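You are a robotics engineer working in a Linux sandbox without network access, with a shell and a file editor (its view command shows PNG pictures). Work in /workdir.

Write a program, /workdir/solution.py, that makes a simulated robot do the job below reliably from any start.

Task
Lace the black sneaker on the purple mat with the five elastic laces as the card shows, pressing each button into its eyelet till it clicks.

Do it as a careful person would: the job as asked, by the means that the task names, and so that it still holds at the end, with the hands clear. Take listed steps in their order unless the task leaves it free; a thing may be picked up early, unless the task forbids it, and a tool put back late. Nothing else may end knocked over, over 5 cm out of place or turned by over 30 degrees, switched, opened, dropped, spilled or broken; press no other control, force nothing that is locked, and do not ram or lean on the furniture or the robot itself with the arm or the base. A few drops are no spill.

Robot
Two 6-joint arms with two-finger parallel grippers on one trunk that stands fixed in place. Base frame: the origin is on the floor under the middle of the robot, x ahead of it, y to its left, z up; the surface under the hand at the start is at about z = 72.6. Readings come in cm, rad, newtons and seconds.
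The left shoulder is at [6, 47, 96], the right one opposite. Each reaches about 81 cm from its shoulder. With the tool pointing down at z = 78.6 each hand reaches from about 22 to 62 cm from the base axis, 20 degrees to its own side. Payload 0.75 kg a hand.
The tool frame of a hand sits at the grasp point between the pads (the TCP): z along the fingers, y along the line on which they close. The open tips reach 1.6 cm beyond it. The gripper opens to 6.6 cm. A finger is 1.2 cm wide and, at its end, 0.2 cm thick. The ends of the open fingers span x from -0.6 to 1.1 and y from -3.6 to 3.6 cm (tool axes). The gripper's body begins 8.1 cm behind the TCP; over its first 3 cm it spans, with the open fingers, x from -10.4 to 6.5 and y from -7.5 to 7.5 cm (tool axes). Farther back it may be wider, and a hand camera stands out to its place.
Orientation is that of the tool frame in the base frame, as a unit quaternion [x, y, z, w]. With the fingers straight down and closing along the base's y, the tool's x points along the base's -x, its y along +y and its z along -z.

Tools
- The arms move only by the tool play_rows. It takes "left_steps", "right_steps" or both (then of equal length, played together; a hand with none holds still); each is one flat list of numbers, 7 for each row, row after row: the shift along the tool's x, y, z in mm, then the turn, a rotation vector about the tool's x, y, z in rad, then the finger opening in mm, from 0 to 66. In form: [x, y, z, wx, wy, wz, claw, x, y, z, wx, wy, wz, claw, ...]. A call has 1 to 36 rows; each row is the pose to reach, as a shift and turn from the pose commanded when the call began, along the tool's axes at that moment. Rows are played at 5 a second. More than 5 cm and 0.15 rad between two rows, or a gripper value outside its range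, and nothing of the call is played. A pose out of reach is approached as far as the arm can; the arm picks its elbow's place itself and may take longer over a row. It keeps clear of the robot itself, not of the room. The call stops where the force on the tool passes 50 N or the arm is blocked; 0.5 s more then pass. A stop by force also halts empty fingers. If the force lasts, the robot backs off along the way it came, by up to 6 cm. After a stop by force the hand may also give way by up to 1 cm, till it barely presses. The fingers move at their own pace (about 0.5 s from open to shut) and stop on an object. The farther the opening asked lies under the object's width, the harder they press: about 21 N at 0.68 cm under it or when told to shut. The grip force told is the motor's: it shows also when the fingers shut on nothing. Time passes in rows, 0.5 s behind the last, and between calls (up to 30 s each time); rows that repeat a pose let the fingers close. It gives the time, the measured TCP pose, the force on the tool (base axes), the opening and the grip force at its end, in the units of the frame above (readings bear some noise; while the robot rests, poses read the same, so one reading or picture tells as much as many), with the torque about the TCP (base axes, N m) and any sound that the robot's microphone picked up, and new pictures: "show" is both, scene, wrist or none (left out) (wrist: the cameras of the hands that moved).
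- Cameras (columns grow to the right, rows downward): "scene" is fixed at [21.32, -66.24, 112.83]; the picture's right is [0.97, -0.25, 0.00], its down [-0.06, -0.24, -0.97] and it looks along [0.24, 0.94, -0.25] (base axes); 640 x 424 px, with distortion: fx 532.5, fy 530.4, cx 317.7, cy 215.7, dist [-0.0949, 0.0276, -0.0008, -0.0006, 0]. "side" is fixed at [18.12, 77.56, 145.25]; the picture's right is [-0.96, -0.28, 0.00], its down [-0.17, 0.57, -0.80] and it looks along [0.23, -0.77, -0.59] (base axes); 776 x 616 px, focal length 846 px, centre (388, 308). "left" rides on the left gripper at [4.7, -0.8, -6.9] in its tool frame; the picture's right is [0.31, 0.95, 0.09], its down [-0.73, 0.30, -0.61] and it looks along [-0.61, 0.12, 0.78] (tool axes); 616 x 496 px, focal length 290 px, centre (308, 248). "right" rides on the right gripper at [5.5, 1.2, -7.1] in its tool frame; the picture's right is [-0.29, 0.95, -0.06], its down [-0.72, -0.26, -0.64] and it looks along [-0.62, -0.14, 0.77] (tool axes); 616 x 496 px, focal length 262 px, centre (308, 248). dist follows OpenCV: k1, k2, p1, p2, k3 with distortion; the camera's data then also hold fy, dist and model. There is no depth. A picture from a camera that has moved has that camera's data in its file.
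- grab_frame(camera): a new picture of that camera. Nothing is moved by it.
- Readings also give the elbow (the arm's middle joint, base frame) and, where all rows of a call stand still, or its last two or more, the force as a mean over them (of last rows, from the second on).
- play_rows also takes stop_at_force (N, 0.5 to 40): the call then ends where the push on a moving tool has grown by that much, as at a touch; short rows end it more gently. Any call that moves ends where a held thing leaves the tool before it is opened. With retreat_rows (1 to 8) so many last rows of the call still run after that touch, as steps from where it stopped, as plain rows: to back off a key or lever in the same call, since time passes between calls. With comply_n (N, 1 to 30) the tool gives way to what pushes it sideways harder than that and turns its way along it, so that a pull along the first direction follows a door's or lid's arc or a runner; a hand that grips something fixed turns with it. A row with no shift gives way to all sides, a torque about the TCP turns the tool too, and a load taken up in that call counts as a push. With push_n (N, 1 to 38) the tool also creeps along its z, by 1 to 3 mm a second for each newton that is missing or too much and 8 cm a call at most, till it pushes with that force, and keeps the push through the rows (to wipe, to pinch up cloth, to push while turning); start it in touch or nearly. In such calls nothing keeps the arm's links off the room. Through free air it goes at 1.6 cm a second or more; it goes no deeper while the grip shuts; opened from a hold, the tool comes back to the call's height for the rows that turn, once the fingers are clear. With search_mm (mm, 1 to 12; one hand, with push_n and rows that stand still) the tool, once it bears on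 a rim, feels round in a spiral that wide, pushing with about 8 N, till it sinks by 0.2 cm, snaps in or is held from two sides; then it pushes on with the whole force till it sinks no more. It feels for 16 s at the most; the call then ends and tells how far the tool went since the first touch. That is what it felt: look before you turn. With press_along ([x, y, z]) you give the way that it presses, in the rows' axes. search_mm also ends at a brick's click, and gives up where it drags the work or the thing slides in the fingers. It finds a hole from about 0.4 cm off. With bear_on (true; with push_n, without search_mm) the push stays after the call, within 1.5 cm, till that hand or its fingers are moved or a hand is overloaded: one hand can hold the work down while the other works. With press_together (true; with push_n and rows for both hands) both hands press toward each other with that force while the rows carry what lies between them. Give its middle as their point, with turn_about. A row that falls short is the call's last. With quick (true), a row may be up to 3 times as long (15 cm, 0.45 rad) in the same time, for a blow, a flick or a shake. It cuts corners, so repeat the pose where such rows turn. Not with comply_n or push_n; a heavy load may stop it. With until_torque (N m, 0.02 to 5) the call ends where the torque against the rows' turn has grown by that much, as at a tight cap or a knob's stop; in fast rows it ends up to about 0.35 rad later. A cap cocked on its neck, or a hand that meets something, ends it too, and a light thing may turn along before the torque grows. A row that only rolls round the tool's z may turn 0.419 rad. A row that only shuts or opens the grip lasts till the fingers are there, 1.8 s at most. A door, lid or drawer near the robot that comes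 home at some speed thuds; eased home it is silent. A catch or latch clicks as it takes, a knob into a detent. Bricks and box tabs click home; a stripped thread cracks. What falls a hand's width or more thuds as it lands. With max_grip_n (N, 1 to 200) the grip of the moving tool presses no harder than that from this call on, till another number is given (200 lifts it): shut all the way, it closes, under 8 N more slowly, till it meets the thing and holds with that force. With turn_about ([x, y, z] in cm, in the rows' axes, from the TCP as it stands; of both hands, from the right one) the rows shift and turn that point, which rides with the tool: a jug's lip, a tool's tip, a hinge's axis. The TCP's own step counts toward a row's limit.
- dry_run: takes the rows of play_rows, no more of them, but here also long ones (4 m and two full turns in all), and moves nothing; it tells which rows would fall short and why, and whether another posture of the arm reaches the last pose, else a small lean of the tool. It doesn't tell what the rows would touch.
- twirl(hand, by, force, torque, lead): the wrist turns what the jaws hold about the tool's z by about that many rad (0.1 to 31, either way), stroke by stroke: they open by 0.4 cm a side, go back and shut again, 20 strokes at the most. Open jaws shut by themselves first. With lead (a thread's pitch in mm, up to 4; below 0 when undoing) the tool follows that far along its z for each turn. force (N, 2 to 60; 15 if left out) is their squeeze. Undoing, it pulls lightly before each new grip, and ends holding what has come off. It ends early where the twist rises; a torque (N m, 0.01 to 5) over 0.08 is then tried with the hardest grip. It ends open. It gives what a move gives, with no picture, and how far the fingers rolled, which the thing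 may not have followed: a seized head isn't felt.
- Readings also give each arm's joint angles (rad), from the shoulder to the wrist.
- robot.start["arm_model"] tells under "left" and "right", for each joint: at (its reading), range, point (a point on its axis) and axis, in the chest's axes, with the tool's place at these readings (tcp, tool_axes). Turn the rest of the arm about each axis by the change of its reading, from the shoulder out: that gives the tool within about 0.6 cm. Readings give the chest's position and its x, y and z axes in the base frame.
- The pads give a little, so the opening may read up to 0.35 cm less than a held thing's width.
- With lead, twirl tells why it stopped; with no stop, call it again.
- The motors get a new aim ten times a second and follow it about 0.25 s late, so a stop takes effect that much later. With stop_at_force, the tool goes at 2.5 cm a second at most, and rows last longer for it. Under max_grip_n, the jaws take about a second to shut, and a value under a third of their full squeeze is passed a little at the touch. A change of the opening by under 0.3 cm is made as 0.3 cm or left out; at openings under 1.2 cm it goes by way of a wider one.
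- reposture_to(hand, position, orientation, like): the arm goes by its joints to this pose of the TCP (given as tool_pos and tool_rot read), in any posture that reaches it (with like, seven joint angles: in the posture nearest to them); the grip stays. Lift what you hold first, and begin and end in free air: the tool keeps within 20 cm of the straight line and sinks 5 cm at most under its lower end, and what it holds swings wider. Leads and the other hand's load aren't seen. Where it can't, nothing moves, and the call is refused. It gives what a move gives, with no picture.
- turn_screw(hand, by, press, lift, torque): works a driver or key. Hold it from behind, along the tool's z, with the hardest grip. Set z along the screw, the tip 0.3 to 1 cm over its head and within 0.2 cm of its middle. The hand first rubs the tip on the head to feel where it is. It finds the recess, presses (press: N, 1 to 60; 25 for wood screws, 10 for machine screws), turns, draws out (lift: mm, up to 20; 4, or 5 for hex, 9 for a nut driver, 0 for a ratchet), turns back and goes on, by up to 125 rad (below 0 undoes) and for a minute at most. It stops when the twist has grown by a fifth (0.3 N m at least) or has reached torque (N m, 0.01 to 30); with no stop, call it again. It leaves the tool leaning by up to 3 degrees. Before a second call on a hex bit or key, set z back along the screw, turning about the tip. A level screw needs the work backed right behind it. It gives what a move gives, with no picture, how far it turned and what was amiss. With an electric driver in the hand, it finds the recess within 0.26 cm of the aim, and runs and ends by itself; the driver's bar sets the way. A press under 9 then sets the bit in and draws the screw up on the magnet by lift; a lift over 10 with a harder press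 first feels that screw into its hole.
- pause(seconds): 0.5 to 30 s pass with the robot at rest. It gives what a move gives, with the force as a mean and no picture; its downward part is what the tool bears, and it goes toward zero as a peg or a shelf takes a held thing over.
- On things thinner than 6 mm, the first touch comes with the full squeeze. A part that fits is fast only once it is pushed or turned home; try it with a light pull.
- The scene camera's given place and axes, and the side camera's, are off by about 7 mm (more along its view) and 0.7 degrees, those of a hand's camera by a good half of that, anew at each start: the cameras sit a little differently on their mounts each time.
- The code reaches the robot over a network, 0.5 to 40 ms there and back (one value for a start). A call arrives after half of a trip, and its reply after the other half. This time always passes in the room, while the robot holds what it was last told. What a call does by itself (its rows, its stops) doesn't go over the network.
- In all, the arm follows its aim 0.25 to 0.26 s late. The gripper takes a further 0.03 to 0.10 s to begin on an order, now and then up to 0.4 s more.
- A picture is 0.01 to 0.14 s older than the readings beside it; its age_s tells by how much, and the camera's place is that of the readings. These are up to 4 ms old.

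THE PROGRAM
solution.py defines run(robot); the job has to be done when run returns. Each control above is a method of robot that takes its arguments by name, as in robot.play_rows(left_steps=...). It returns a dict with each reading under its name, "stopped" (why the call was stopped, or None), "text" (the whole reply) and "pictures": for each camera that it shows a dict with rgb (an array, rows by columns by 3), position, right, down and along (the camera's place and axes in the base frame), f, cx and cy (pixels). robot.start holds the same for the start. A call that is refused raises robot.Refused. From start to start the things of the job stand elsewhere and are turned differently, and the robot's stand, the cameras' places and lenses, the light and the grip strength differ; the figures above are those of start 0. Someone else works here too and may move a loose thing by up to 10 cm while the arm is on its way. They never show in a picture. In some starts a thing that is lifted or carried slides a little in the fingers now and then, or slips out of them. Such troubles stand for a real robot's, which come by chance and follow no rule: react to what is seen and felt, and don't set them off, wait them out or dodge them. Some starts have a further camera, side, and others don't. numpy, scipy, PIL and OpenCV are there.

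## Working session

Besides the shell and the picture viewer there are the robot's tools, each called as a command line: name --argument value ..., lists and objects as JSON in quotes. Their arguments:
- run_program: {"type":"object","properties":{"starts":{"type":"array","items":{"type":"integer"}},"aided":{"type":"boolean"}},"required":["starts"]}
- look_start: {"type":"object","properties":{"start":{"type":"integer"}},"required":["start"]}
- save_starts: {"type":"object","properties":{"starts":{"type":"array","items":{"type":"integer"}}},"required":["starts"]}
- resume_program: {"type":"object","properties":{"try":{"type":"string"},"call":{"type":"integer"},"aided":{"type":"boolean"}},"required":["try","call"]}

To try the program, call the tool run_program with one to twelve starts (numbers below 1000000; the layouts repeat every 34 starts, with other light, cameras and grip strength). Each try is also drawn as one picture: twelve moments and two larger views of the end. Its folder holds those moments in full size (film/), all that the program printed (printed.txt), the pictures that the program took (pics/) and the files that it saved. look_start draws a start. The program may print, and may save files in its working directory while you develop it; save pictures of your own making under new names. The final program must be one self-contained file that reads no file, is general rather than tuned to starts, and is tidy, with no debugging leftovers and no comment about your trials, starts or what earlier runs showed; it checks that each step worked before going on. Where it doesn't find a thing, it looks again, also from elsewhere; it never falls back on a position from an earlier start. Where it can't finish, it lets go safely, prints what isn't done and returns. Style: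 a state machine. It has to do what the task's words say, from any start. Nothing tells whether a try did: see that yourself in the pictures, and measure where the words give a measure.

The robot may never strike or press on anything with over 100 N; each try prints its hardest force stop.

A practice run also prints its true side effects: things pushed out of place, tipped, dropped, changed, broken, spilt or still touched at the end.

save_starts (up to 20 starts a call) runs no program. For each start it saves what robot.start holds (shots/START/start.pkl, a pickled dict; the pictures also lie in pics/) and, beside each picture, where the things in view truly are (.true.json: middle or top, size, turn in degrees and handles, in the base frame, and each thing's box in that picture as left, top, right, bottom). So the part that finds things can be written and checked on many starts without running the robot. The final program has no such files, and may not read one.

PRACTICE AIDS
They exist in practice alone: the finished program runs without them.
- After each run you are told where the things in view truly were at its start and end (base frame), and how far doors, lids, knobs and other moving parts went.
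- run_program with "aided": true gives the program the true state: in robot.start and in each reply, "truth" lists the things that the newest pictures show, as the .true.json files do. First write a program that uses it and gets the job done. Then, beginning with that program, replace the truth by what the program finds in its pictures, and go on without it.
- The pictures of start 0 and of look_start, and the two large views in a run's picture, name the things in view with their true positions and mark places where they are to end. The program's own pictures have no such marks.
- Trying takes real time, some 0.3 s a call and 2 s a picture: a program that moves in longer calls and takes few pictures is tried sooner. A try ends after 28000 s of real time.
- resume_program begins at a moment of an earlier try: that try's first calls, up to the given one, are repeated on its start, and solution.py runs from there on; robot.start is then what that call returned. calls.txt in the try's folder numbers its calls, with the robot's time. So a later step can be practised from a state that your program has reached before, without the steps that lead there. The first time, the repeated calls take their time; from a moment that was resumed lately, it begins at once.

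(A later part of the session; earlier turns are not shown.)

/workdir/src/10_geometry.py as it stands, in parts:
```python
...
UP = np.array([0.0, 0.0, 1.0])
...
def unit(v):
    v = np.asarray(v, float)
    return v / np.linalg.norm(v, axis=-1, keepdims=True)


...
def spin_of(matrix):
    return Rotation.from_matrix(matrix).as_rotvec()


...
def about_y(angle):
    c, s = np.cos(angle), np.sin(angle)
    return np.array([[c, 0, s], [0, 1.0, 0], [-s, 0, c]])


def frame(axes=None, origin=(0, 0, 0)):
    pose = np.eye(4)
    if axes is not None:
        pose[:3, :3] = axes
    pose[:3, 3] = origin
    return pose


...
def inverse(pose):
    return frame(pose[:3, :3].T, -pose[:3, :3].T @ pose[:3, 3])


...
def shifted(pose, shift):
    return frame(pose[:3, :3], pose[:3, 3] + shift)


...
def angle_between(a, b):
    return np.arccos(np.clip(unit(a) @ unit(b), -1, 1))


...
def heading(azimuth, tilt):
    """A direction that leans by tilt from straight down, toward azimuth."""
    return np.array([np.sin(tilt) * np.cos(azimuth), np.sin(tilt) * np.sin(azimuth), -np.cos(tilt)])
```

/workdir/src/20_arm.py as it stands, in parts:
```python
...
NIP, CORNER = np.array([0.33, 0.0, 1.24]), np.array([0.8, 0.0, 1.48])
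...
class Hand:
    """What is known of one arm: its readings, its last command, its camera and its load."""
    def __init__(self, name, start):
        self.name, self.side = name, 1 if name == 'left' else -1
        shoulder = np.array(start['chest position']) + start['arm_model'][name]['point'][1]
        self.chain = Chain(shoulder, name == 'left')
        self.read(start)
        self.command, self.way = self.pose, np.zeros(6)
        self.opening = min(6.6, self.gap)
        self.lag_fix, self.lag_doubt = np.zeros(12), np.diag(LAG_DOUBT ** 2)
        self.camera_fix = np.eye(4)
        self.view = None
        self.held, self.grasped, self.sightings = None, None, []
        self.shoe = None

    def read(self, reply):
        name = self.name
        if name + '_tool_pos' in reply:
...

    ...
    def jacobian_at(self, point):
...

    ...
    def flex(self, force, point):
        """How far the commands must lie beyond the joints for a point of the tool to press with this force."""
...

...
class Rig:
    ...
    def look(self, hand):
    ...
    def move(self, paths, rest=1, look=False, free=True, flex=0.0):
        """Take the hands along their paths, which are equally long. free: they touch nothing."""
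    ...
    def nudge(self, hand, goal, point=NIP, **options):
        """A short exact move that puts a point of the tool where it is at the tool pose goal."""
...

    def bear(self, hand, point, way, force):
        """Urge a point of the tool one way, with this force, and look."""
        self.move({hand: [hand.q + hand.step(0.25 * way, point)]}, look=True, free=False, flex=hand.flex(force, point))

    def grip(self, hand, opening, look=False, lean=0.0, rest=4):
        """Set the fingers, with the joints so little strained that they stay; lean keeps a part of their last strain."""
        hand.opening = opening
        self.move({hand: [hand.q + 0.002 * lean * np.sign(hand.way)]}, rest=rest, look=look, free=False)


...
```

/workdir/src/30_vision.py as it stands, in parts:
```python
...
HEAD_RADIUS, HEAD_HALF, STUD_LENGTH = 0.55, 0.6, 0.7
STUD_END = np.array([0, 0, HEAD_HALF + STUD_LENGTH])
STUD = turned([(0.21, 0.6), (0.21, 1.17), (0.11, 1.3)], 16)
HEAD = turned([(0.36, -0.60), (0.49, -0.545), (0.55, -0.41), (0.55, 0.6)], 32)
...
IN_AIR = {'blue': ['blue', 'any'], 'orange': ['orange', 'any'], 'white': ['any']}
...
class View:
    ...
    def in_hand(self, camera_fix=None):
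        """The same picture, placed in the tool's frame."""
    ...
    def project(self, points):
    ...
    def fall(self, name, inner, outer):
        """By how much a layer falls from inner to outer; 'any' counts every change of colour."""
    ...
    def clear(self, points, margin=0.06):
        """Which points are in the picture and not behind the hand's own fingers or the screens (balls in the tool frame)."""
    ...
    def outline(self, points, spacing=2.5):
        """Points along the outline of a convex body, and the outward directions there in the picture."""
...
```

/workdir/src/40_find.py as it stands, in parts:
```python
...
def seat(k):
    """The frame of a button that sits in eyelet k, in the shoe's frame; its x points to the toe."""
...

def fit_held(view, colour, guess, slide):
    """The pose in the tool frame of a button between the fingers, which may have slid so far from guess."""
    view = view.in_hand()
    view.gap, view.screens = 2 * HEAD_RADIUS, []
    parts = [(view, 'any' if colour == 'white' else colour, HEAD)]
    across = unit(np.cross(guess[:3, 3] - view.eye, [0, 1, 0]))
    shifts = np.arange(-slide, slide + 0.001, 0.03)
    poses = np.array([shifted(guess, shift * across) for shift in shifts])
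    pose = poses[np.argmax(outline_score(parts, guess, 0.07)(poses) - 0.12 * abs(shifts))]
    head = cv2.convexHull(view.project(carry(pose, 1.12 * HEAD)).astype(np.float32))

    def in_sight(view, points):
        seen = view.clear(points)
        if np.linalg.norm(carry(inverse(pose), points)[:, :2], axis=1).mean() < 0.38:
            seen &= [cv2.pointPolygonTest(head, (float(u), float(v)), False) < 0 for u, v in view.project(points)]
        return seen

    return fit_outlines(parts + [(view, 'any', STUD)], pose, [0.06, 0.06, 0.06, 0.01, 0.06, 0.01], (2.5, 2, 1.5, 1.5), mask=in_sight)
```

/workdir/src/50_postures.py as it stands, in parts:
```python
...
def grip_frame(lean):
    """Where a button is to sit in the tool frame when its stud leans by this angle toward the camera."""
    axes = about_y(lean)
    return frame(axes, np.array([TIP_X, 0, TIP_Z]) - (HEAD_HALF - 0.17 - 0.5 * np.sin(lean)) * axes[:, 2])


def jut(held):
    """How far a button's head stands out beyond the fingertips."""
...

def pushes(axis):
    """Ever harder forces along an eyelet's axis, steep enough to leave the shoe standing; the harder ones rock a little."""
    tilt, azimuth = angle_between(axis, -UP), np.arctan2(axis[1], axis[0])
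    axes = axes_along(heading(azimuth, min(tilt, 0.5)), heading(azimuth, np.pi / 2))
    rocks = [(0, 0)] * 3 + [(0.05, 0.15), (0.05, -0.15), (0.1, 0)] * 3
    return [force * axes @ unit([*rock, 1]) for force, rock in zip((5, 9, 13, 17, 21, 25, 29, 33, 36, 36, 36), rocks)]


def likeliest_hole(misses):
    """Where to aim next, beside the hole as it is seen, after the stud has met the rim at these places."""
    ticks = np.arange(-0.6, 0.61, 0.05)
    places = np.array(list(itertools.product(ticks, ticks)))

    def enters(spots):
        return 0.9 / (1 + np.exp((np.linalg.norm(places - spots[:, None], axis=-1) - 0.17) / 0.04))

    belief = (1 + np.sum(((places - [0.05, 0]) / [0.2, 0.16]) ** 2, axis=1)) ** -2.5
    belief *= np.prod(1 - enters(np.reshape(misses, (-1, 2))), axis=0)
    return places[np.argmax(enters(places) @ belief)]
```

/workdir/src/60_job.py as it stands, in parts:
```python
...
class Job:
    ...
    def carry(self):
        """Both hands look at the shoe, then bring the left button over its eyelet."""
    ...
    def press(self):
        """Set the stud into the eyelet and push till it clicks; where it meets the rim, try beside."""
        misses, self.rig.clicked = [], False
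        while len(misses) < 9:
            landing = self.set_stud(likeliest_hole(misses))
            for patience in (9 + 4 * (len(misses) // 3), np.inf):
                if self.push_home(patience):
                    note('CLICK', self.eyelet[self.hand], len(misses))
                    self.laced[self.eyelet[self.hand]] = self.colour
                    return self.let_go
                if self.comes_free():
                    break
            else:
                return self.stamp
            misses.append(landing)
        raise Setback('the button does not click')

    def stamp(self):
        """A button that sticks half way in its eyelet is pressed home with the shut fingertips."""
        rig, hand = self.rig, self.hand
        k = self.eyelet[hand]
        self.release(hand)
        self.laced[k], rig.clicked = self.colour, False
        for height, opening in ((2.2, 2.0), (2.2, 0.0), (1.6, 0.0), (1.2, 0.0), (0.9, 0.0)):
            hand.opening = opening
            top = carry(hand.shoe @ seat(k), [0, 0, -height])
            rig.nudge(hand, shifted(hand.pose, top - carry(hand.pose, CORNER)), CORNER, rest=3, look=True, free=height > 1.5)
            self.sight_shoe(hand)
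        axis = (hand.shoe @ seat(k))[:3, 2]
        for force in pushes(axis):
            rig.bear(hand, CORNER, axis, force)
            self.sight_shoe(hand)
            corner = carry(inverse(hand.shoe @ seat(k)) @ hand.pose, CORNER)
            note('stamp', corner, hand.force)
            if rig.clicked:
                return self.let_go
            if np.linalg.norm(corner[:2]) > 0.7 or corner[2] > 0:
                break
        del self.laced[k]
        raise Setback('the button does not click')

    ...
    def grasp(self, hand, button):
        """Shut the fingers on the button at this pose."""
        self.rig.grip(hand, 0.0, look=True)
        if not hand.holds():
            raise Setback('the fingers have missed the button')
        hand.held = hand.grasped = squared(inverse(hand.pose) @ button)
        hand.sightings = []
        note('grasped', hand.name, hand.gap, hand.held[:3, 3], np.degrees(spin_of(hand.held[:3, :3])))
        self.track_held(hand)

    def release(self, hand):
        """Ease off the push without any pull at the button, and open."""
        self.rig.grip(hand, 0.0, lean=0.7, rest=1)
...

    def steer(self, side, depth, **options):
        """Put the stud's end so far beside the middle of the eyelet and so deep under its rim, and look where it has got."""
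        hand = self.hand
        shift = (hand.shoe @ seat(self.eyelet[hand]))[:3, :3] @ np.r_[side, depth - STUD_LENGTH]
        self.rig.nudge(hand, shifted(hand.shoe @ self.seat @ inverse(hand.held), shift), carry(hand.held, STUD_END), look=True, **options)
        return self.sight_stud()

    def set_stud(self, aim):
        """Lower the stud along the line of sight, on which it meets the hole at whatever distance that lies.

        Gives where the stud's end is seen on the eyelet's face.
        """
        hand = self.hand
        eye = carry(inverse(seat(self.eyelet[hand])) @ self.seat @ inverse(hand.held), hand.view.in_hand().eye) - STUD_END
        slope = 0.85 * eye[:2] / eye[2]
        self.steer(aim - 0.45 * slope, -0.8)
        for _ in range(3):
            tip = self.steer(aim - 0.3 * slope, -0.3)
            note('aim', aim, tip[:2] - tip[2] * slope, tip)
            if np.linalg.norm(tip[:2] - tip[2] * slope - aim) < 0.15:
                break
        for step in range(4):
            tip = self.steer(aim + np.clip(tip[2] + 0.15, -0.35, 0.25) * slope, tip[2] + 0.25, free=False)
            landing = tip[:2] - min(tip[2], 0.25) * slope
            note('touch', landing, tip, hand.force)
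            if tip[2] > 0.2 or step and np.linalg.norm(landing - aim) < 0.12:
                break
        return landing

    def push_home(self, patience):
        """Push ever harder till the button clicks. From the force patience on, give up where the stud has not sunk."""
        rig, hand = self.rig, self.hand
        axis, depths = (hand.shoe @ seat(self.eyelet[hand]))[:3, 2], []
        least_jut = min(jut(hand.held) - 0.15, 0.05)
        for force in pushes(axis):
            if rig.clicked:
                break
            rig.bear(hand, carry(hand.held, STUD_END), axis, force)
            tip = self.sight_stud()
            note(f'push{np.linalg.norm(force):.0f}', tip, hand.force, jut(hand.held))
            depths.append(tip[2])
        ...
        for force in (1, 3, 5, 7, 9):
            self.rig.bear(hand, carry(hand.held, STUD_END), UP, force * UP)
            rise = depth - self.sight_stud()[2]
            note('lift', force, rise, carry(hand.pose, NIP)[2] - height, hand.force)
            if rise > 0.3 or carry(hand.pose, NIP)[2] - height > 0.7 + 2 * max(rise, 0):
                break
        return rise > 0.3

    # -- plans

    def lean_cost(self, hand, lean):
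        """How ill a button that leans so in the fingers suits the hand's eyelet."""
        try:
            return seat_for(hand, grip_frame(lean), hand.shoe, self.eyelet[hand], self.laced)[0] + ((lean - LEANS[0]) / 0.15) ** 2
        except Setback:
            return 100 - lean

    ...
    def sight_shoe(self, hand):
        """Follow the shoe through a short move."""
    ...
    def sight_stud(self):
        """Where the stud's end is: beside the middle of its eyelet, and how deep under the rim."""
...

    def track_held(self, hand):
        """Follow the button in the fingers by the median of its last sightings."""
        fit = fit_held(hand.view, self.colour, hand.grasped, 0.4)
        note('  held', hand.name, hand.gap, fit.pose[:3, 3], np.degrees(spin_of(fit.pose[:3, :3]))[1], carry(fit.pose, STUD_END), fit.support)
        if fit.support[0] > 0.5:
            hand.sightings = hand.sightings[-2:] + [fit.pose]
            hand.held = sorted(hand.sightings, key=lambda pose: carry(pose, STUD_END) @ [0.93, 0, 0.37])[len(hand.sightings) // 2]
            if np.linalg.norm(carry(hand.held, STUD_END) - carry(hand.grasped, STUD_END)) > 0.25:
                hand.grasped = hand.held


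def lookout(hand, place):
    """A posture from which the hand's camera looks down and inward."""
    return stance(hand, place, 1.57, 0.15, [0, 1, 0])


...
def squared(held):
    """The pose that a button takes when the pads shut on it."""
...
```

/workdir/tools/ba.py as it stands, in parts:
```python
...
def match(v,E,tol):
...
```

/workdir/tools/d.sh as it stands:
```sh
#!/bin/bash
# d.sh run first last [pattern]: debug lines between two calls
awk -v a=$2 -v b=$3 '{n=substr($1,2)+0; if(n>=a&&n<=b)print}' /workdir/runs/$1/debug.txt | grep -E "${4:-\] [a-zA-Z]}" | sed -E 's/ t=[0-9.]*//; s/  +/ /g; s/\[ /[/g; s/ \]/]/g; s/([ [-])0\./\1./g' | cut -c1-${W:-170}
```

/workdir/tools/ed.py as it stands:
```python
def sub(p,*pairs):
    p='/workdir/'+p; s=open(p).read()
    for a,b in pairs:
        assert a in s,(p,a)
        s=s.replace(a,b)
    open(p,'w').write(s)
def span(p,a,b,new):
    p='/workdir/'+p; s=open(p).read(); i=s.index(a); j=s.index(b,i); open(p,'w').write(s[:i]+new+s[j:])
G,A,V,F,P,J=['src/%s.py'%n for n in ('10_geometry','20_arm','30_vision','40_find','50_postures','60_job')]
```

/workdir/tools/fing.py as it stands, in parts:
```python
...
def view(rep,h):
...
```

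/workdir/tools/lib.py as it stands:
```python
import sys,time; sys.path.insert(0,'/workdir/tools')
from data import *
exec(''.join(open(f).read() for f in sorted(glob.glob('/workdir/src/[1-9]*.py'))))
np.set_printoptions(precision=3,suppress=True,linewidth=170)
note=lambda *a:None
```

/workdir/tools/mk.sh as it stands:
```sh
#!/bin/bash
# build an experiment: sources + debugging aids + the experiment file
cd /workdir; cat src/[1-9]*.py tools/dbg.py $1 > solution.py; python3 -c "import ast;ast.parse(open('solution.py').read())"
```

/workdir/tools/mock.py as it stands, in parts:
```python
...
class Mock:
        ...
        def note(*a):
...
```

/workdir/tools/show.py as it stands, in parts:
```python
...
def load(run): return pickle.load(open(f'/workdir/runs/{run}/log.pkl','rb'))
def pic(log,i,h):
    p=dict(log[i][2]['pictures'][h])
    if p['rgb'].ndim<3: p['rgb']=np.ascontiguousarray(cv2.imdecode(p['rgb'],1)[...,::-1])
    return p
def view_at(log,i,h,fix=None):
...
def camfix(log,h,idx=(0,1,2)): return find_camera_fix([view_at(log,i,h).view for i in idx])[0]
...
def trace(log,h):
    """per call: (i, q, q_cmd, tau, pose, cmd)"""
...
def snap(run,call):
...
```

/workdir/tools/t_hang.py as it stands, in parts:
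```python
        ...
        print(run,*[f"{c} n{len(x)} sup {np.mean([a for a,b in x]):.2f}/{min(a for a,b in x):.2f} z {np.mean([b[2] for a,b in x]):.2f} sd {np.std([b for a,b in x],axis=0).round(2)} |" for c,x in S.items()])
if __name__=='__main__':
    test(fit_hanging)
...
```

```bash
cd /workdir; cat > tools/drift.py <<'E'
"""for each push: the hand's motion since the touch in the eyelet's axes (true button, read tool), and the force beyond the touch"""
exec(open('/workdir/tools/show.py').read())
import re
for run in sys.argv[1:]:
    log=load(run); eps=[]; print('==',run)
    for l in open(f'/workdir/runs/{run}/debug.txt'):
        m=re.match(r'\[(\d+) t=\S+\] (\S+)(.*)',l)
        if not m: continue
        if m[2]=='touch': land=re.findall(r'\[(.*?)\]',m[3])[0]
        if m[2]=='push5': eps.append([int(m[1])-1,0,np.array(land.split(),float),''])
        if m[2].startswith('push'): eps[-1][1]=int(m[1])
        if m[2]=='CLICK': eps[-1][3]='CLICK'
        if m[2]=='lift': eps[-1][3]+=' L%s:%.0f/%.0f'%(m[3].split()[0],*[100*float(x) for x in m[3].split()[1:3]])
    for a,b,land,c in eps[:24]:
        job,H=snap(run,a); h=job['hand'][1:]; k=job['eyelet']['@'+h]; R=(H[h]['shoe']@job['seat'])[:3,:3]; X=Hand(h,log[0][2]); P=[]
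        for i in range(a,b+1): X.read(log[i][2]); P.append(carry(X.pose,NIP))
        D=(np.array(P[1:])-P[0])@R*100
        print(a,k,'%.0f,%.0f |'%tuple(land*100),' '.join('%.0f,%.0f,%.0f'%tuple(d) for d in D),c)
E
python3 tools/drift.py 018_start38 018_start41 018_start35; python3 tools/drift.py 018_start36 | head -5
```

```text
== 018_start38
31 4 2,-9 | -11,-5,16 -15,-4,27 -15,-8,36 -14,-14,64 -19,-18,86 CLICK
48 8 3,26 | -3,16,8 -1,19,10  L1:41/58
58 8 -11,22 | -3,1,4 -6,1,21 -2,-4,29 -3,-3,36 0,2,45 0,2,46 -2,-2,79 CLICK
95 3 2,-14 | -3,-2,4 -5,-7,22 -8,-24,37 -3,-53,53 -3,-64,64 -3,-91,80 -1,-108,120 CLICK
113 9 3,-6 | -4,-4,8 -6,-1,18 -8,0,24 -11,-1,31 -11,2,36 -9,8,61 CLICK
150 2 4,-16 | -1,-10,4 -1,-7,20 -4,-12,29 -5,-16,34 -14,-27,43 -15,-28,77 CLICK
170 6 -7,7 | -4,4,3 -10,9,10  L1:-12/-12 L3:9/26 L5:85/105
179 6 0,-1 | 4,5,9 1,8,22 0,10,28 -4,15,36 -5,16,54 CLICK
213 1 15,-5 | 2,2,9 -10,0,17 -14,-0,22 -16,-3,27 -23,-1,54 -22,-1,73 CLICK
231 7 -17,44 | -6,9,4 -10,13,5  L1:39/49
240 7 -13,11 | 0,0,2 1,1,5  L1:39/49
250 7 -8,18 | -5,4,5 -8,0,22 -9,-0,32 -19,13,40 -24,27,51 -24,28,55 -26,27,89 CLICK
286 0 13,-4 | -2,-6,4 -10,2,16 -12,1,22 -10,-0,27 -13,0,30 -16,-0,64 CLICK
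306 5 -7,1 | -2,5,11 -3,7,13  L1:69/76
314 5 6,9 | -4,1,10 -5,2,21 -4,-0,31 -4,-0,38 -5,3,40 -3,2,78 CLICK
== 018_start41
31 4 -14,-1 | -13,-2,13 -17,-12,25 -15,-19,51 -15,-26,58 -20,-39,74 -15,-43,106 CLICK
51 8 -1,12 | -1,3,4 -1,7,21 -2,8,28 -3,11,32 2,16,46 2,19,74 CLICK
87 3 -20,2 | -8,-11,12 -15,-19,20  L1:51/58
95 3 17,-3 | -6,-3,9 -14,-12,23 -19,-18,41 -21,-23,43 -25,-32,77 CLICK
112 9 10,5 | 0,-8,13 -5,-14,25  L1:14/22 L3:53/69
121 9 -4,-14 | -9,-0,6 -15,-0,8  L1:25/28 L3:67/92
130 9 3,-5 | -2,-3,16 -9,0,30 -11,1,36 -17,1,44 -24,6,56 -27,11,89 CLICK
167 2 -11,-24 | -8,-8,3 -12,-10,5  L1:6/1 L3:37/40
177 2 -13,-11 | -6,-7,5 -12,-10,12  L1:30/26
187 2 -1,-15 | -3,-1,9 -7,7,21 -8,6,31 -9,5,36 -13,2,40 -13,-0,77 CLICK
203 6 -3,-2 | -3,1,13 -7,-3,24 -14,1,32 -15,3,43 -16,7,50 -14,6,84 CLICK
239 1 1,-21 | -7,-6,2 -12,-10,3  L1:41/40
249 1 -3,-5 | -4,-5,13 -9,-9,23 -8,-7,32 -14,-16,42 -20,-18,43 -19,-17,81 CLICK
267 7 -3,1 | -2,-4,13 -5,-6,20 -2,-0,29 -3,2,34 -2,1,38 -3,3,43 -3,4,48 2,4,80 CLICK
306 0 -5,-12 | -8,-7,6 -10,-9,10  L1:28/24 L3:78/74
317 0 -2,-15 | -4,-6,4 -5,-6,5  L1:49/51
324 0 15,7 | -8,-6,12 -15,-6,20 -18,-4,31 -19,-6,34 -19,-5,66 CLICK
341 5 -15,16 | -8,2,3 -10,5,4  L1:70/78
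352 5 -5,9 | -6,5,5 -8,6,7 -8,9,12  L1:16/21 L3:54/57
363 5 -2,10 | -4,4,4 1,-0,21 -3,2,30 -3,2,32 0,2,66 CLICK
== 018_start35
30 4 -26,-15 | 0,-5,4 -1,-9,6  L1:33/63
40 4 8,-9 | -6,6,15 -16,2,35 -19,-0,45 -17,1,53 -22,1,68 -17,-5,74 -16,-6,78 -19,-7,80 -21,-8,80 -21,-10,93 CLICK
62 8 3,16 | 3,-10,21 1,-5,29  L1:2/5 L3:-0/4 L5:3/4 L7:0/5 L9:2/9
69 8 3,16 | -8,-3,4 -9,-3,22 -8,-3,36 CLICK
101 3 9,-12 | 0,4,5 -1,3,17 2,7,38 -1,7,55 CLICK
117 9 14,8 | -2,-10,22 -3,-11,37 -2,-10,46 -1,-9,63 CLICK
151 2 -0,-22 | -1,-2,1 -3,-4,3  L1:45/62
162 2 4,-15 | -10,-3,5 -11,-4,8 -12,-5,9  L1:1/8 L3:76/92
172 2 13,-0 | -12,1,15 -12,1,30 -10,5,53 CLICK
186 6 -1,10 | 3,-6,22 5,-6,35 7,-6,68 CLICK
218 1 9,-18 | -2,-5,2 -2,-6,5  L1:58/70
227 1 11,-14 | -2,-1,3 -5,8,29 -5,10,55 CLICK
242 7 4,12 | 5,-4,14 5,-5,26 8,-3,47 CLICK
277 0 -7,-13 | 1,-8,13 1,-12,16  L1:59/59
285 0 5,4 | 5,6,24 5,4,26  L1:50/54
292 0 24,-3 | -3,-7,13 -3,-10,16  L1:12/46 L3:78/82
301 0 -8,7 | -4,-15,16 -5,-17,18 -5,-18,19  L1:16/17 L3:66/65
313 0 -0,-4 | -3,-1,5 -6,-3,7 -5,-5,9  L1:20/48 L3:99/111
325 0 14,-1 | -5,-1,10 -5,-1,21 -5,-1,42 -5,-1,53 CLICK
341 5 14,-1 | 3,5,17 5,5,43 4,9,60 CLICK
== 018_start36
31 4 -41,3 | 4,19,29 2,17,33  L1:74/87
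40 4 0,4 | 7,1,16 5,0,48 5,-5,71 CLICK
55 8 5,26 | -12,-4,4 -28,-2,8  L1:27/40 L3:78/107
66 8 -7,-7 | -12,6,19 -19,9,32 -28,7,41 -31,9,52 -34,9,61 -35,10,75  L1:14/29 L3:69/89
```

```bash
cd /workdir; python3 - <<'E'
import pickle,glob,numpy as np
out=[]
for r in sorted(glob.glob('/workdir/runs/0*/log.pkl')):
    log=pickle.load(open(r,'rb'))
    g=[(x[2].get('left_grip_force',0),x[2].get('left_finger_gap')) for x in log if x[2].get('left_grip_force',0)>5]
    if g: out.append(f"{r.split('/')[3]} {np.median(g,0).round(2)}")
print('; '.join(out))
E
python3 tools/v.py 018_start36 50 3 4 r18 r19 r21 r22 r49 r55 r57 r59; W=150 tools/d.sh 018_start36 14 57 'held right|hang|grasped r' | cut -c1-90
```

```text
008_start9 [20.95  0.99]; 010_start9 [21.1   0.15]; 011_start9 [21.    0.99]; 013_start4 [25.95  0.96]; 014_start4 [20.2  0. ]; 015_start4 [26.1   0.96]; 016_start2 [25.    0.95]; 016_start9 [21.1   0.99]; 017_start35 [33.    0.97]; 017_start36 [21.    0.99]; 017_start38 [32.9   0.96]; 017_start41 [33.    0.95]; 017_start45 [33.    0.95]; 017_start63 [33.    0.93]; 018_start35 [32.9   0.97]; 018_start36 [21.1   0.96]; 018_start38 [33.    0.96]; 018_start41 [33.    0.95]
[15] hang [-.55 .73 -.9] [.22 -.49 3.87] [.72 .97]
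[16] hang [.02 .04 -.] [.52 .01 1.88] [.65 .91]
[17] hang [-.04 .09 .13] [.11 -.15 .77] [.82 .9]
[18] hang [-.03 .04 .08] [.03 .11 -.09] [.83 .87]
[19] grasped right .94 [.32 . 1.04] [. 21.2 .]
[19] held right .94 [.37 -.01 1.09] 21.52 [.85 -.01 2.3] [.86 1.]
[22] held right .98 [.44 .04 1.21] 21.276 [.92 .03 2.42] [1. 1.]
[23] held right .98 [.49 .06 1.2] 20.455 [.95 .06 2.42] [.79 .]
[24] held right .98 [.51 .04 1.25] 18.072 [.92 .03 2.49] [.91 .]
[48] held right .98 [.5 .03 1.32] 17.795 [.9 .02 2.56] [.85 .]
[49] held right .98 [.48 .03 1.3] 16.381 [.85 .02 2.55] [.82 .]
[50] held right .98 [.49 .01 1.3] 17.595 [.88 .01 2.54] [1. .]
[51] held right .98 [.46 .04 1.31] 18.059 [.87 .04 2.54] [.94 .]
[52] held right .98 [.49 .02 1.33] 16.637 [.87 .01 2.57] [1. .]
[53] held right .98 [.48 .06 1.31] 18.694 [.9 .06 2.54] [.97 .]
[54] held right .98 [.48 .06 1.3] 19.803 [.92 .05 2.52] [.97 .]
[55] held right .98 [.48 .05 1.29] 18.557 [.89 .04 2.52] [.97 .]
[56] held right .98 [.48 .03 1.29] 20.517 [.94 .03 2.5] [1. .]
[57] held right .98 [.48 .04 1.29] 24.119 [1.01 .03 2.47] [.97 .]
[57] held right .98 [.48 .04 1.29] 24.119 [1.01 .03 2.47] [.97 .]
```

View /workdir/view/a.png

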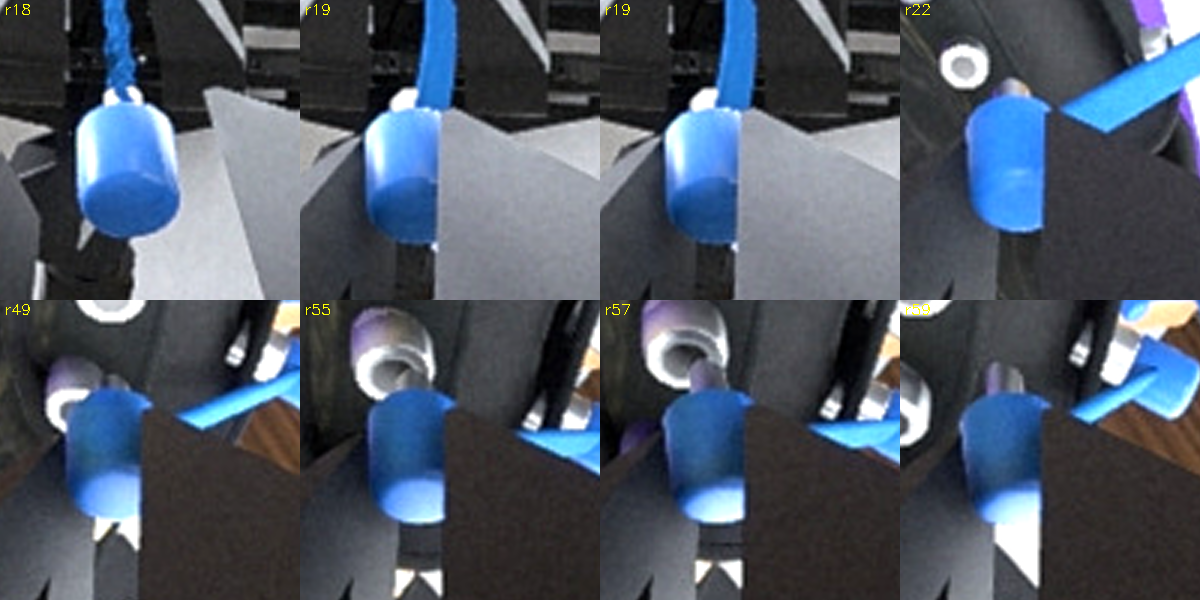

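```bash
cd /workdir; python3 tools/tt.py 018_start36 right 18 58 | cut -c1-80 | awk 'NR<9||NR%4==0'
```

```text
18 [39.0, 0.1, 112.8] 180 [1.4  0.63 1.55] 2.45 0.1 [ 7.  7. -6.] 
19 [38.8, 0.1, 112.9] 179 [1.37 0.45 1.54] 0.94 20.9 [-6. -7. -0.] 
20 [39.0, -1.7, 109.9] 79 [-0.    0.63  1.04] 0.96 20.9 [ 2.  1. -0.] 
21 [37.0, -2.0, 103.1] 33 [0.26 0.28 1.12] 0.96 21.1 [11.  9.  2.] 
22 [39.4, -20.4, 88.5] 38 [0.23 0.22 1.48] 0.98 20.9 [1. 1. 5.] 
23 [41.1, -18.3, 86.0] 36 [0.2  0.17 1.65] 0.98 21.4 [-8. -5.  2.] 
24 [42.7, -17.5, 84.6] 36 [0.21 0.18 1.61] 0.98 20.8 [-6. -3.  3.] 
25 [42.7, -17.5, 84.6] 36 [0.26 0.13 1.61] 0.98 21.0 [-7. -3.  2.] 
29 [42.7, -17.5, 84.6] 36 [0.26 0.14 1.6 ] 0.98 21.2 [-6. -4.  3.] 
33 [42.7, -17.5, 84.6] 36 [0.26 0.14 1.6 ] 0.98 20.8 [-6. -3.  3.] 
37 [42.7, -17.5, 84.6] 36 [0.26 0.14 1.59] 0.98 21.6 [-6. -3.  2.] 
41 [42.7, -17.5, 84.6] 36 [0.26 0.14 1.59] 0.98 21.0 [-6. -3.  2.] 
45 [42.7, -17.5, 84.6] 36 [0.26 0.18 1.59] 0.98 20.9 [-6. -3.  3.] 
49 [41.6, -19.6, 83.2] 36 [ 0.14 -0.45  1.71] 0.98 20.7 [10.  5. -1.] 
53 [41.6, -18.5, 82.1] 34 [ 0.16 -0.35  1.66] 0.98 21.2 [-9. -8. 10.] 
57 [41.8, -18.4, 82.2] 26 [ 0.25 -0.34  1.51] 0.98 21.1 [-7. -7. 13.] 
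```

```bash
cd /workdir; python3 - <<'E'
exec(open('tools/ed.py').read())
s=open(F).read(); i=s.index('def fit_held')
open(F,'w').write(s[:i]+'''def fit_held(views, colour, guess, slide, swivel):
    """The pose in the tool frame of a button between the fingers, which may have slid and swivelled so far from guess.

    Also gives how well its head is seen. The button keeps its place from picture to picture, the ground behind it does not.
    """
    views = [view.in_hand() for view in views]
    last = views[-1]
    last.gap, last.screens = 2 * HEAD_RADIUS, []
    way = unit(unit(np.cross([0, 1, 0], guess[:3, 3] - last.eye)) + guess[:3, 2])
    slips = np.array(list(itertools.product(np.arange(-slide, slide + 0.001, 0.025), (-0.06, -0.03, 0, 0.03, 0.06))))
    shifts = slips[:, :1] * way + (slips[:, 1:] - guess[1, 3]) * [0, 1, 0]

    def evidence(rim, normals, layer, scale):
        uv = last.project(rim + shifts[:, None])
        return np.mean([np.tanh(view.fall(layer, uv - 1.2 * normals, uv + 1.2 * normals) / scale) for view in views], axis=0)

    found = []
    for angle in np.arange(-swivel, swivel + 0.001, 0.05):
        pose = guess @ frame(about_y(angle))
        rim, normals = last.outline(carry(pose, HEAD))
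        seen = last.clear(rim)
        head = np.mean([evidence(rim[seen], normals[seen], layer, 60) for layer in IN_AIR[colour]], axis=0).sum(axis=1) / max(seen.sum(), 1)
        cover = cv2.convexHull(last.project(carry(pose, 1.1 * HEAD)).astype(np.float32))
        rim, normals = last.outline(carry(pose, STUD), 1.5)
        seen = last.clear(rim) & [cv2.pointPolygonTest(cover, (float(u), float(v)), False) < 0 for u, v in last.project(rim)]
        stud = (evidence(rim[seen], normals[seen], 'any', 30) - STUD_BASE).sum(axis=1) * STUD_WEIGHT
        score = head + stud - 0.12 * abs(slips[:, 0]) - TURN_COST * abs(angle)
        best = score.argmax()
        found.append((score[best], shifted(pose, shifts[best]), head[best]))
    return max(found, key=lambda f: f[0])[1:]


STUD_BASE, STUD_WEIGHT, TURN_COST = 0.35, 0.02, 0.3


''')
E
cat > tools/t_held.py <<'E'
exec(open('/workdir/tools/show.py').read())
import re,os
def periods(run,most=14):
    """(hand, colour, first held pose, [(call, view)]) for pictures taken in free air"""
    f=f'/tmp/held2_{run}.pkl'
    if os.path.exists(f): return pickle.load(open(f,'rb'))
    log=load(run); out=[]; fix={h:camfix(log,h,(0,1)) for h in ('left','right')}; L=open(f'/workdir/runs/{run}/debug.txt').readlines()
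    busy={int(l[1:].split()[0]) for l in L if re.search(r'\] (push|touch)',l)}
    for l in L:
        m=re.match(r'\[(\d+) t=\S+\] grasped (\S+) \S+ \[(.*?)\] \[(.*?)\]',l)
        if m:
            i=int(m[1]); h=m[2]; held=frame(about_y(np.radians(float(m[4].split()[1]))),np.array(m[3].split(),float)); idx=[]
            H=view_at(log,i,h); c=min([x for x in log[i][2]['truth'] if 'button' in x['name']],key=lambda x:np.linalg.norm(x['centre']-carry(H.pose,NIP)))['name'].split()[0]
            for j in range(i,len(log)):
                if log[j][2].get(h+'_finger_gap',1)>1.5 or len(idx)>=most: break
                if h in log[j][2]['pictures'] and j not in busy: idx.append((j,view_at(log,j,h,fix[h]).view))
            out.append((h,c,held,idx))
    pickle.dump(out,open(f,'wb')); return out
def test(runs,n=3):
    for run in runs:
        for h,c,held,idx in periods(run,22 if '36' in run else 10):
            if len(idx)<5: continue
            row=[]; sup=[]; t=time.time()
            for k,(j,v) in enumerate(idx):
                pose,s=fit_held([x[1] for x in idx[max(k>0,k-n+1):k+1]],c,held,0.5,0.6); e=v.in_hand().eye
                ac=unit(np.cross(carry(held,STUD_END)-e,[0,1,0])); sup.append(s)
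                row.append(f'{-(pose[:3,3]-held[:3,3])@ac*100:.0f}/{np.degrees(spin_of(pose[:3,:3]@held[:3,:3].T)[1]):.0f}'.replace('-0','0'))
            for j,v in idx: v.layers.clear()
            print(run[9:],h[0]+str(idx[0][0]),c[0],' '.join(row),'s%.2f'%np.min(sup))
if __name__=='__main__':
    test(['018_start36','017_start36','018_start38','018_start35'])
E
time python3 tools/t_held.py
```

```text
36 l11 b 7/0 5/3 7/3 5/3 7/3 7/3 5/3 2/3 2/3 2/3 2/3 0/3 s0.53
36 r19 b 7/3 18/3 20/3 25/0 27/0 25/0 25/0 25/-3 25/-3 22/11 20/11 25/11 22/11 18/14 -9/26 -9/26 -9/26 -9/23 -25/17 -22/17 -22/20 -25/17 s0.32
36 l12 b 5/0 5/3 5/3 5/3 7/3 7/0 9/0 5/3 5/3 7/3 5/3 5/3 5/0 s0.56
36 r21 b 4/3 2/0 4/0 4/0 7/0 7/0 9/0 7/0 7/0 4/3 0/9 0/9 0/9 2/9 0/9 -2/9 s0.50
36 l86 b -7/0 -2/0 -2/3 -2/0 -2/0 -2/3 -2/0 -7/0 s0.39
36 r96 b 2/3 0/3 4/3 0/3 0/3 0/3 11/0 18/3 9/11 11/11 7/14 7/11 9/11 7/11 9/11 s0.50
36 l150 o 0/-3 -2/3 0/3 2/3 0/3 0/3 -2/3 0/0 0/0 18/0 25/0 20/0 29/11 23/17 36/29 32/0 32/3 34/3 36/3 36/0 -2/0 -5/0 s0.12
36 r433 o -2/0 7/3 4/3 7/3 4/3 7/3 7/3 5/3 0/3 4/3 4/3 2/3 7/3 5/3 2/3 2/3 s0.47
38 l13 b -2/0 -2/0 -2/3 -2/3 -5/3 0/0 s0.31
38 r22 b -2/6 2/0 5/0 2/3 -2/3 0/3 -2/3 0/3 0/6 0/3 s0.53
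38 l75 b -2/0 -2/3 0/3 0/3 0/3 -2/3 -2/0 s0.32
38 r83 b 0/3 11/3 14/0 9/3 11/0 9/3 11/3 11/3 11/3 s0.53
38 l129 o -9/0 -5/6 -5/0 -2/0 -5/0 0/0 s0.28
38 r139 o 9/0 9/3 12/3 9/3 9/3 12/0 9/3 9/0 9/0 9/0 s0.55
38 l194 o -7/0 -9/9 -9/0 -9/0 -9/0 -9/0 s0.29
38 r204 o -5/0 -5/0 -5/0 -7/0 -5/0 -2/0 -2/0 0/0 -7/0 -2/0 s0.60
38 l267 w -5/0 0/0 -2/0 0/0 -2/0 -2/3 s0.48
38 r277 w 5/3 5/0 7/0 2/0 5/0 7/0 5/3 5/0 7/0 2/3 s0.50
35 l11 b 0/-3 -2/3 -2/3 0/0 0/0 2/3 -2/3 2/6 2/3 0/3 s0.50
35 r19 b 5/0 5/0 2/0 5/0 2/0 2/0 5/0 2/0 7/0 5/0 s0.47
35 l82 b 2/0 0/3 2/3 0/3 0/3 0/3 s0.49
35 r90 b 7/0 2/0 7/0 5/0 2/0 2/0 5/0 5/0 7/3 5/3 s0.50
35 l132 o 0/0 -2/9 0/9 0/6 0/6 0/6 2/6 -2/9 -2/9 -2/9 s0.37
35 r140 o -11/0 -14/0 -9/0 -14/0 -11/0 -11/0 -14/0 -9/0 -11/3 s0.62
35 l199 o 0/-3 -2/3 -2/3 -4/0 -2/0 -2/0 -4/3 -2/3 0/0 s0.40
35 r207 o 0/3 2/0 0/0 2/0 0/0 0/0 0/0 -2/0 s0.57
35 l255 w -13/0 -16/0 -16/0 -16/0 -11/0 -16/0 -13/6 -13/6 -13/-3 -22/3 s0.41
35 r264 w -2/6 0/0 0/0 -2/0 0/0 -2/0 -2/0 0/0 -5/0 -2/0 s0.72
real	0m41.195s
user	0m40.667s
sys	0m0.643s
```

```bash
cd /workdir; cat > /tmp/a.py <<'E'
exec(open('/workdir/tools/show.py').read())
np.set_printoptions(precision=1)
def show(run,h,a,b):
    log=load(run)[:b+1]; T={t[0]:t for t in trace(log,h)}; job,H=snap(run,a); X=Hand(h,log[0][2]); print(run,h)
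    for i in range(a,b+1):
        _,q,qc,tau,pose,cmd=T[i]; X.read(log[i][2])
        print(i,'dq',(q-T[i-1][1])*1000,'tau',tau.round(2).tolist())
    J=X.jacobian_at(carry(H[h]['held'],STUD_END))[:3]; R=(X.pose@H[h]['held'])[:3,:3]; print((R.T@J))
show('018_start36','right',50,58)
show('018_start41','left',27,37)
E
python3 /tmp/a.py
```

```text
018_start36 right
50 dq [ 18.  25. -17.  -7. -10.   7.] tau [0.72, -0.29, 1.63, -0.33, 0.56, 0.02]
51 dq [  7.   7.  -5.  -5. -11.   4.] tau [0.66, -0.62, 1.5, -0.3, 0.63, 0.02]
52 dq [ 0. 10. -5. 10. 19. -7.] tau [0.37, -1.11, 1.37, -0.37, 0.18, -0.08]
53 dq [  3.   2.  -9.  -7. -14.  17.] tau [-0.01, -2.68, 1.96, -0.34, 1.0, 0.07]
54 dq [  0.   0.  -7. -26.  -5.  25.] tau [0.54, -2.75, 1.85, -0.31, 1.3, 0.11]
55 dq [-5.  4. -2.  2. 12. -2.] tau [0.39, -1.17, 2.38, -0.51, 0.27, -0.02]
56 dq [ 2.  1. -3. -2. -3.  5.] tau [0.16, -3.17, 1.85, -0.34, 1.24, 0.07]
57 dq [  2.   4.  -2.  19.   0. -14.] tau [-0.64, -4.44, -0.03, 0.08, 1.0, 0.06]
58 dq [ 0. -7.  0.  4.  7.  2.] tau [-1.24, -1.1, -3.42, 0.66, -0.48, -0.06]
[[  4.6  31.9  48.7 -10.1  -6.3  -0. ]
 [ 42.7 -12.6   0.6  -2.4  21.5   0.9]
 [ 16.8  32.4  10.5  -2.8  -1.8  -0. ]]
018_start41 left
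27 dq [ -3.  13.   2.  19. -21. -24.] tau [0.13, -1.4, -0.06, -0.02, 0.39, -0.05]
28 dq [  8.   5.  -2. -12. -24.   7.] tau [-0.92, -2.4, -1.27, -0.06, -0.23, 0.01]
29 dq [  7.   2.   0. -37.  -7.  28.] tau [-0.49, -0.86, 1.35, -0.08, 1.07, 0.03]
30 dq [  2.   0.   0. -22.   3.  28.] tau [-0.73, -0.76, 1.26, -0.13, 0.79, 0.01]
31 dq [  3.   1.  -3. -18.   0.  15.] tau [-0.14, 0.36, 3.54, -0.13, 1.94, 0.0]
32 dq [ -1.   6.  -2.  18.  -3. -19.] tau [1.58, -3.04, 2.46, 0.13, 2.32, -0.01]
33 dq [ 0.  3. -3. -2. -7.  2.] tau [1.16, -4.82, 1.68, 0.06, 1.86, -0.03]
34 dq [ -2.   5.   0.  10. -12. -12.] tau [0.95, -7.45, -0.69, 0.09, 1.1, -0.05]
35 dq [ -2.   4.  -2.  11.  -4. -16.] tau [3.05, -9.12, -0.94, 0.39, 1.4, -0.05]
36 dq [ 0.  3. -4. -2. -7.  5.] tau [1.08, -9.98, -1.17, 0.16, 1.01, -0.02]
37 dq [ -3.   7.   0.  12. -15. -17.] tau [2.32, -10.86, -3.89, 0.35, -0.14, -0.11]
[[-58.2   0.7  10.   -8.7   2.1   0. ]
 [ 19.9  47.6  47.4   1.7  22.3   0.9]
 [-19.3  46.   16.8  -3.3   0.6   0. ]]
```

```bash
cd /workdir; python3 - <<'E'
exec(open('tools/ed.py').read())
sub(F,("STUD_BASE, STUD_WEIGHT, TURN_COST = 0.35, 0.02, 0.3\n\n\n",""),("STUD_BASE","0.35"),("STUD_WEIGHT","0.02"),("TURN_COST","0.3"))
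span(A,"    def bear(self","    def grip(self",'''    def bear(self, hand, point, shift, force):
        """Urge a point of the tool on, so that it presses with this force once it has made that shift, and look."""
        way = hand.step(0.25 * unit(shift), point)
        self.move({hand: [hand.q + way]}, look=True, free=False, flex=hand.step(shift, point) - way + hand.flex(force, point))

''')
sub(A,("self.held, self.grasped, self.sightings = None, None, []","self.held, self.sightings = None, []"))
sub(P,("HEAD_HALF - 0.17 - 0.5","HEAD_HALF - 0.04 - 0.5"),("(places - [0.05, 0])","(places - [0.06, 0])"))
span(P,"def pushes(axis)","def likeliest_hole",'''def pushes(axis, across):
    """Ever harder forces along an axis, steep enough to leave the shoe standing; the harder ones rock a little across."""
    way = heading(np.arctan2(axis[1], axis[0]), min(angle_between(axis, -UP), 0.58))
    return [force * unit(way + 0.1 * (force > 20) * (-1) ** k * across) for k, force in enumerate([2, *range(6, 39, 4), 38, 38])]


''')
sub(J,("""        hand.held = hand.grasped = squared(inverse(hand.pose) @ button)
        hand.sightings = []
""","""        hand.held, hand.sightings = squared(inverse(hand.pose) @ button), []
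"""),("""        self.track_held(hand)

    def release""","""        self.track_held(hand)
        hand.sightings = []

    def release"""),
("pushes(axis):\n            rig.bear(hand, CORNER, axis, force)","pushes(axis, hand.pose[:3, 1]):\n            rig.bear(hand, CORNER, 0.1 * axis, force)"),
("""            landing = self.set_stud(likeliest_hole(misses))
            for patience in (9 + 4 * (len(misses) // 3), np.inf):
                if self.push_home(patience):""","""            aim = likeliest_hole(misses)
            landing = self.set_stud(aim)
            for patience in (14, np.inf):
                if self.push_home(aim, patience):"""))
span(J,"    def steer(self","    # -- plans",'''    def steer(self, side, depth, **options):
        """Put the stud's end so far beside the middle of the eyelet and so deep under its rim, and look where it has got."""
        hand = self.hand
        shift = (hand.shoe @ seat(self.eyelet[hand]))[:3, :3] @ np.r_[side, depth - STUD_LENGTH]
        self.rig.nudge(hand, shifted(hand.shoe @ self.seat @ inverse(hand.held), shift), carry(hand.held, STUD_END), look=True, **options)
        if depth < -0.25:
            self.track_held(hand)
        return self.sight_stud()

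    def slope(self):
        """How far the line of sight to the stud's end runs across the eyelet for each cm of depth."""
        hand = self.hand
        eye = carry(inverse(seat(self.eyelet[hand])) @ self.seat @ inverse(hand.held), hand.view.in_hand().eye) - STUD_END
        return 0.85 * eye[:2] / eye[2]

    def set_stud(self, aim):
        """Lower the stud along the line of sight, on which it meets the hole at whatever distance that lies.

        Gives where the stud's end is seen on the eyelet's face.
        """
        slope = self.slope()
        self.steer(aim - 0.45 * slope, -0.8)
        for _ in range(3):
            tip = self.steer(aim - 0.3 * slope, -0.3)
            note('aim', aim, tip[:2] - tip[2] * slope, tip)
            if np.linalg.norm(tip[:2] - tip[2] * slope - aim) < 0.15:
                break
        for step in range(6):
            depth = tip[2]
            stride = np.clip(-depth, 0.13, 0.25)
            tip = self.steer(aim + np.clip(depth + 0.6 * stride, -0.35, 0.2) * slope, depth + stride, free=False)
            landing = tip[:2] - min(tip[2], 0.2) * slope
            note('touch', landing, tip, self.hand.force)
            if tip[2] > 0.15 or tip[2] > -0.1 and step and (np.linalg.norm(landing - aim) < 0.1 or tip[2] - depth < 0.03):
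                break
        return landing

    def push_home(self, aim, patience):
        """Push ever harder till the button clicks. From the force patience on, give up where the stud has not sunk."""
        rig, hand = self.rig, self.hand
        axes, depths = (hand.shoe @ seat(self.eyelet[hand]))[:3, :3], []
        tip, axis = self.sight_stud(), (hand.pose @ hand.held)[:3, 2]
        middle = aim + np.clip(tip[2], 0, 0.15) * self.slope()
        least_jut = min(jut(hand.held) - 0.2, -0.1)
        for force in pushes(axis, hand.pose[:3, 1]):
            if rig.clicked:
                break
            centring = axes[:, :2] @ np.clip(middle - tip[:2], -0.25, 0.25) * (5 + 0.5 * np.linalg.norm(force))
            rig.bear(hand, carry(hand.held, STUD_END), 0.1 * axis, force + centring)
            hand.sightings = []
            tip, (held, sight) = self.sight_stud(), fit_held([hand.view], self.colour, hand.held, 0.5, 0)
            note(f'push{np.linalg.norm(force):.0f}', tip, hand.force, jut(held), sight)
            depths.append(tip[2] + jut(held) - jut(hand.held) if sight > 0.3 and jut(hand.held) - jut(held) > 0.1 else tip[2])
            if np.linalg.norm(tip[:2] - middle) > 0.5 or tip[2] > STUD_LENGTH + 0.45 or np.linalg.norm(hand.force) > 43:
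                break
            if sight > 0.3 and jut(held) < least_jut:
                break
            if np.linalg.norm(force) > patience - 1 and depths[-1] - depths[0] < 0.02 * len(depths) and depths[-1] < 0.4:
                break
        return rig.clicked

    def comes_free(self):
        """Lift gently: whether the stud leaves the shoe, as it does from the rim, or sticks in its eyelet."""
        hand = self.hand
        depth, height = self.sight_stud()[2], carry(hand.pose, NIP)[2]
        for force in (1, 3, 5, 7, 9):
            self.rig.bear(hand, carry(hand.held, STUD_END), 0.25 * UP, force * UP)
            rise = depth - self.sight_stud()[2]
            note('lift', force, rise, carry(hand.pose, NIP)[2] - height, hand.force)
            if rise > 0.3:
                self.track_held(hand)
                return True
            if carry(hand.pose, NIP)[2] - height > 0.7 + 2 * max(rise, 0):
                break
        return False

''')
sub(J,("        self.track_held(hand)\n        self.sight_shoe(hand)\n","        self.sight_shoe(hand)\n"))
span(J,"    def track_held(self","\n\ndef lookout",'''    def track_held(self, hand):
        """Follow the button in the fingers by its last pictures."""
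        hand.sightings = hand.sightings[-2:] + [hand.view]
        held, sight = fit_held(hand.sightings, self.colour, hand.held, 0.5, 0.4 * (len(hand.sightings) > 1))
        note('  held', hand.name, hand.gap, held[:3, 3], np.degrees(spin_of(held[:3, :3]))[1], carry(held, STUD_END), sight)
        if sight > 0.25:
            hand.held = held
''')
E
sed -i "s/m\[2\]=='push5'/m[2]=='push2'/" tools/drift.py
tools/mk.sh; python3 tools/mock.py 9 2>&1 | tail -5
```

```text
All ten buttons have clicked and are seen in their eyelets.
9 calls 213 t 416 sat [4, 8, 3, 9, 2, 6, 1, 7, 0, 5] room 2.3 2.9 stretch 1.41 cpu 32
```

```bash
cd /workdir; echo "MOST_SETBACKS = 3" > tools/x0.py; tools/mk.sh tools/x0.py
```

```text
(no output)
```

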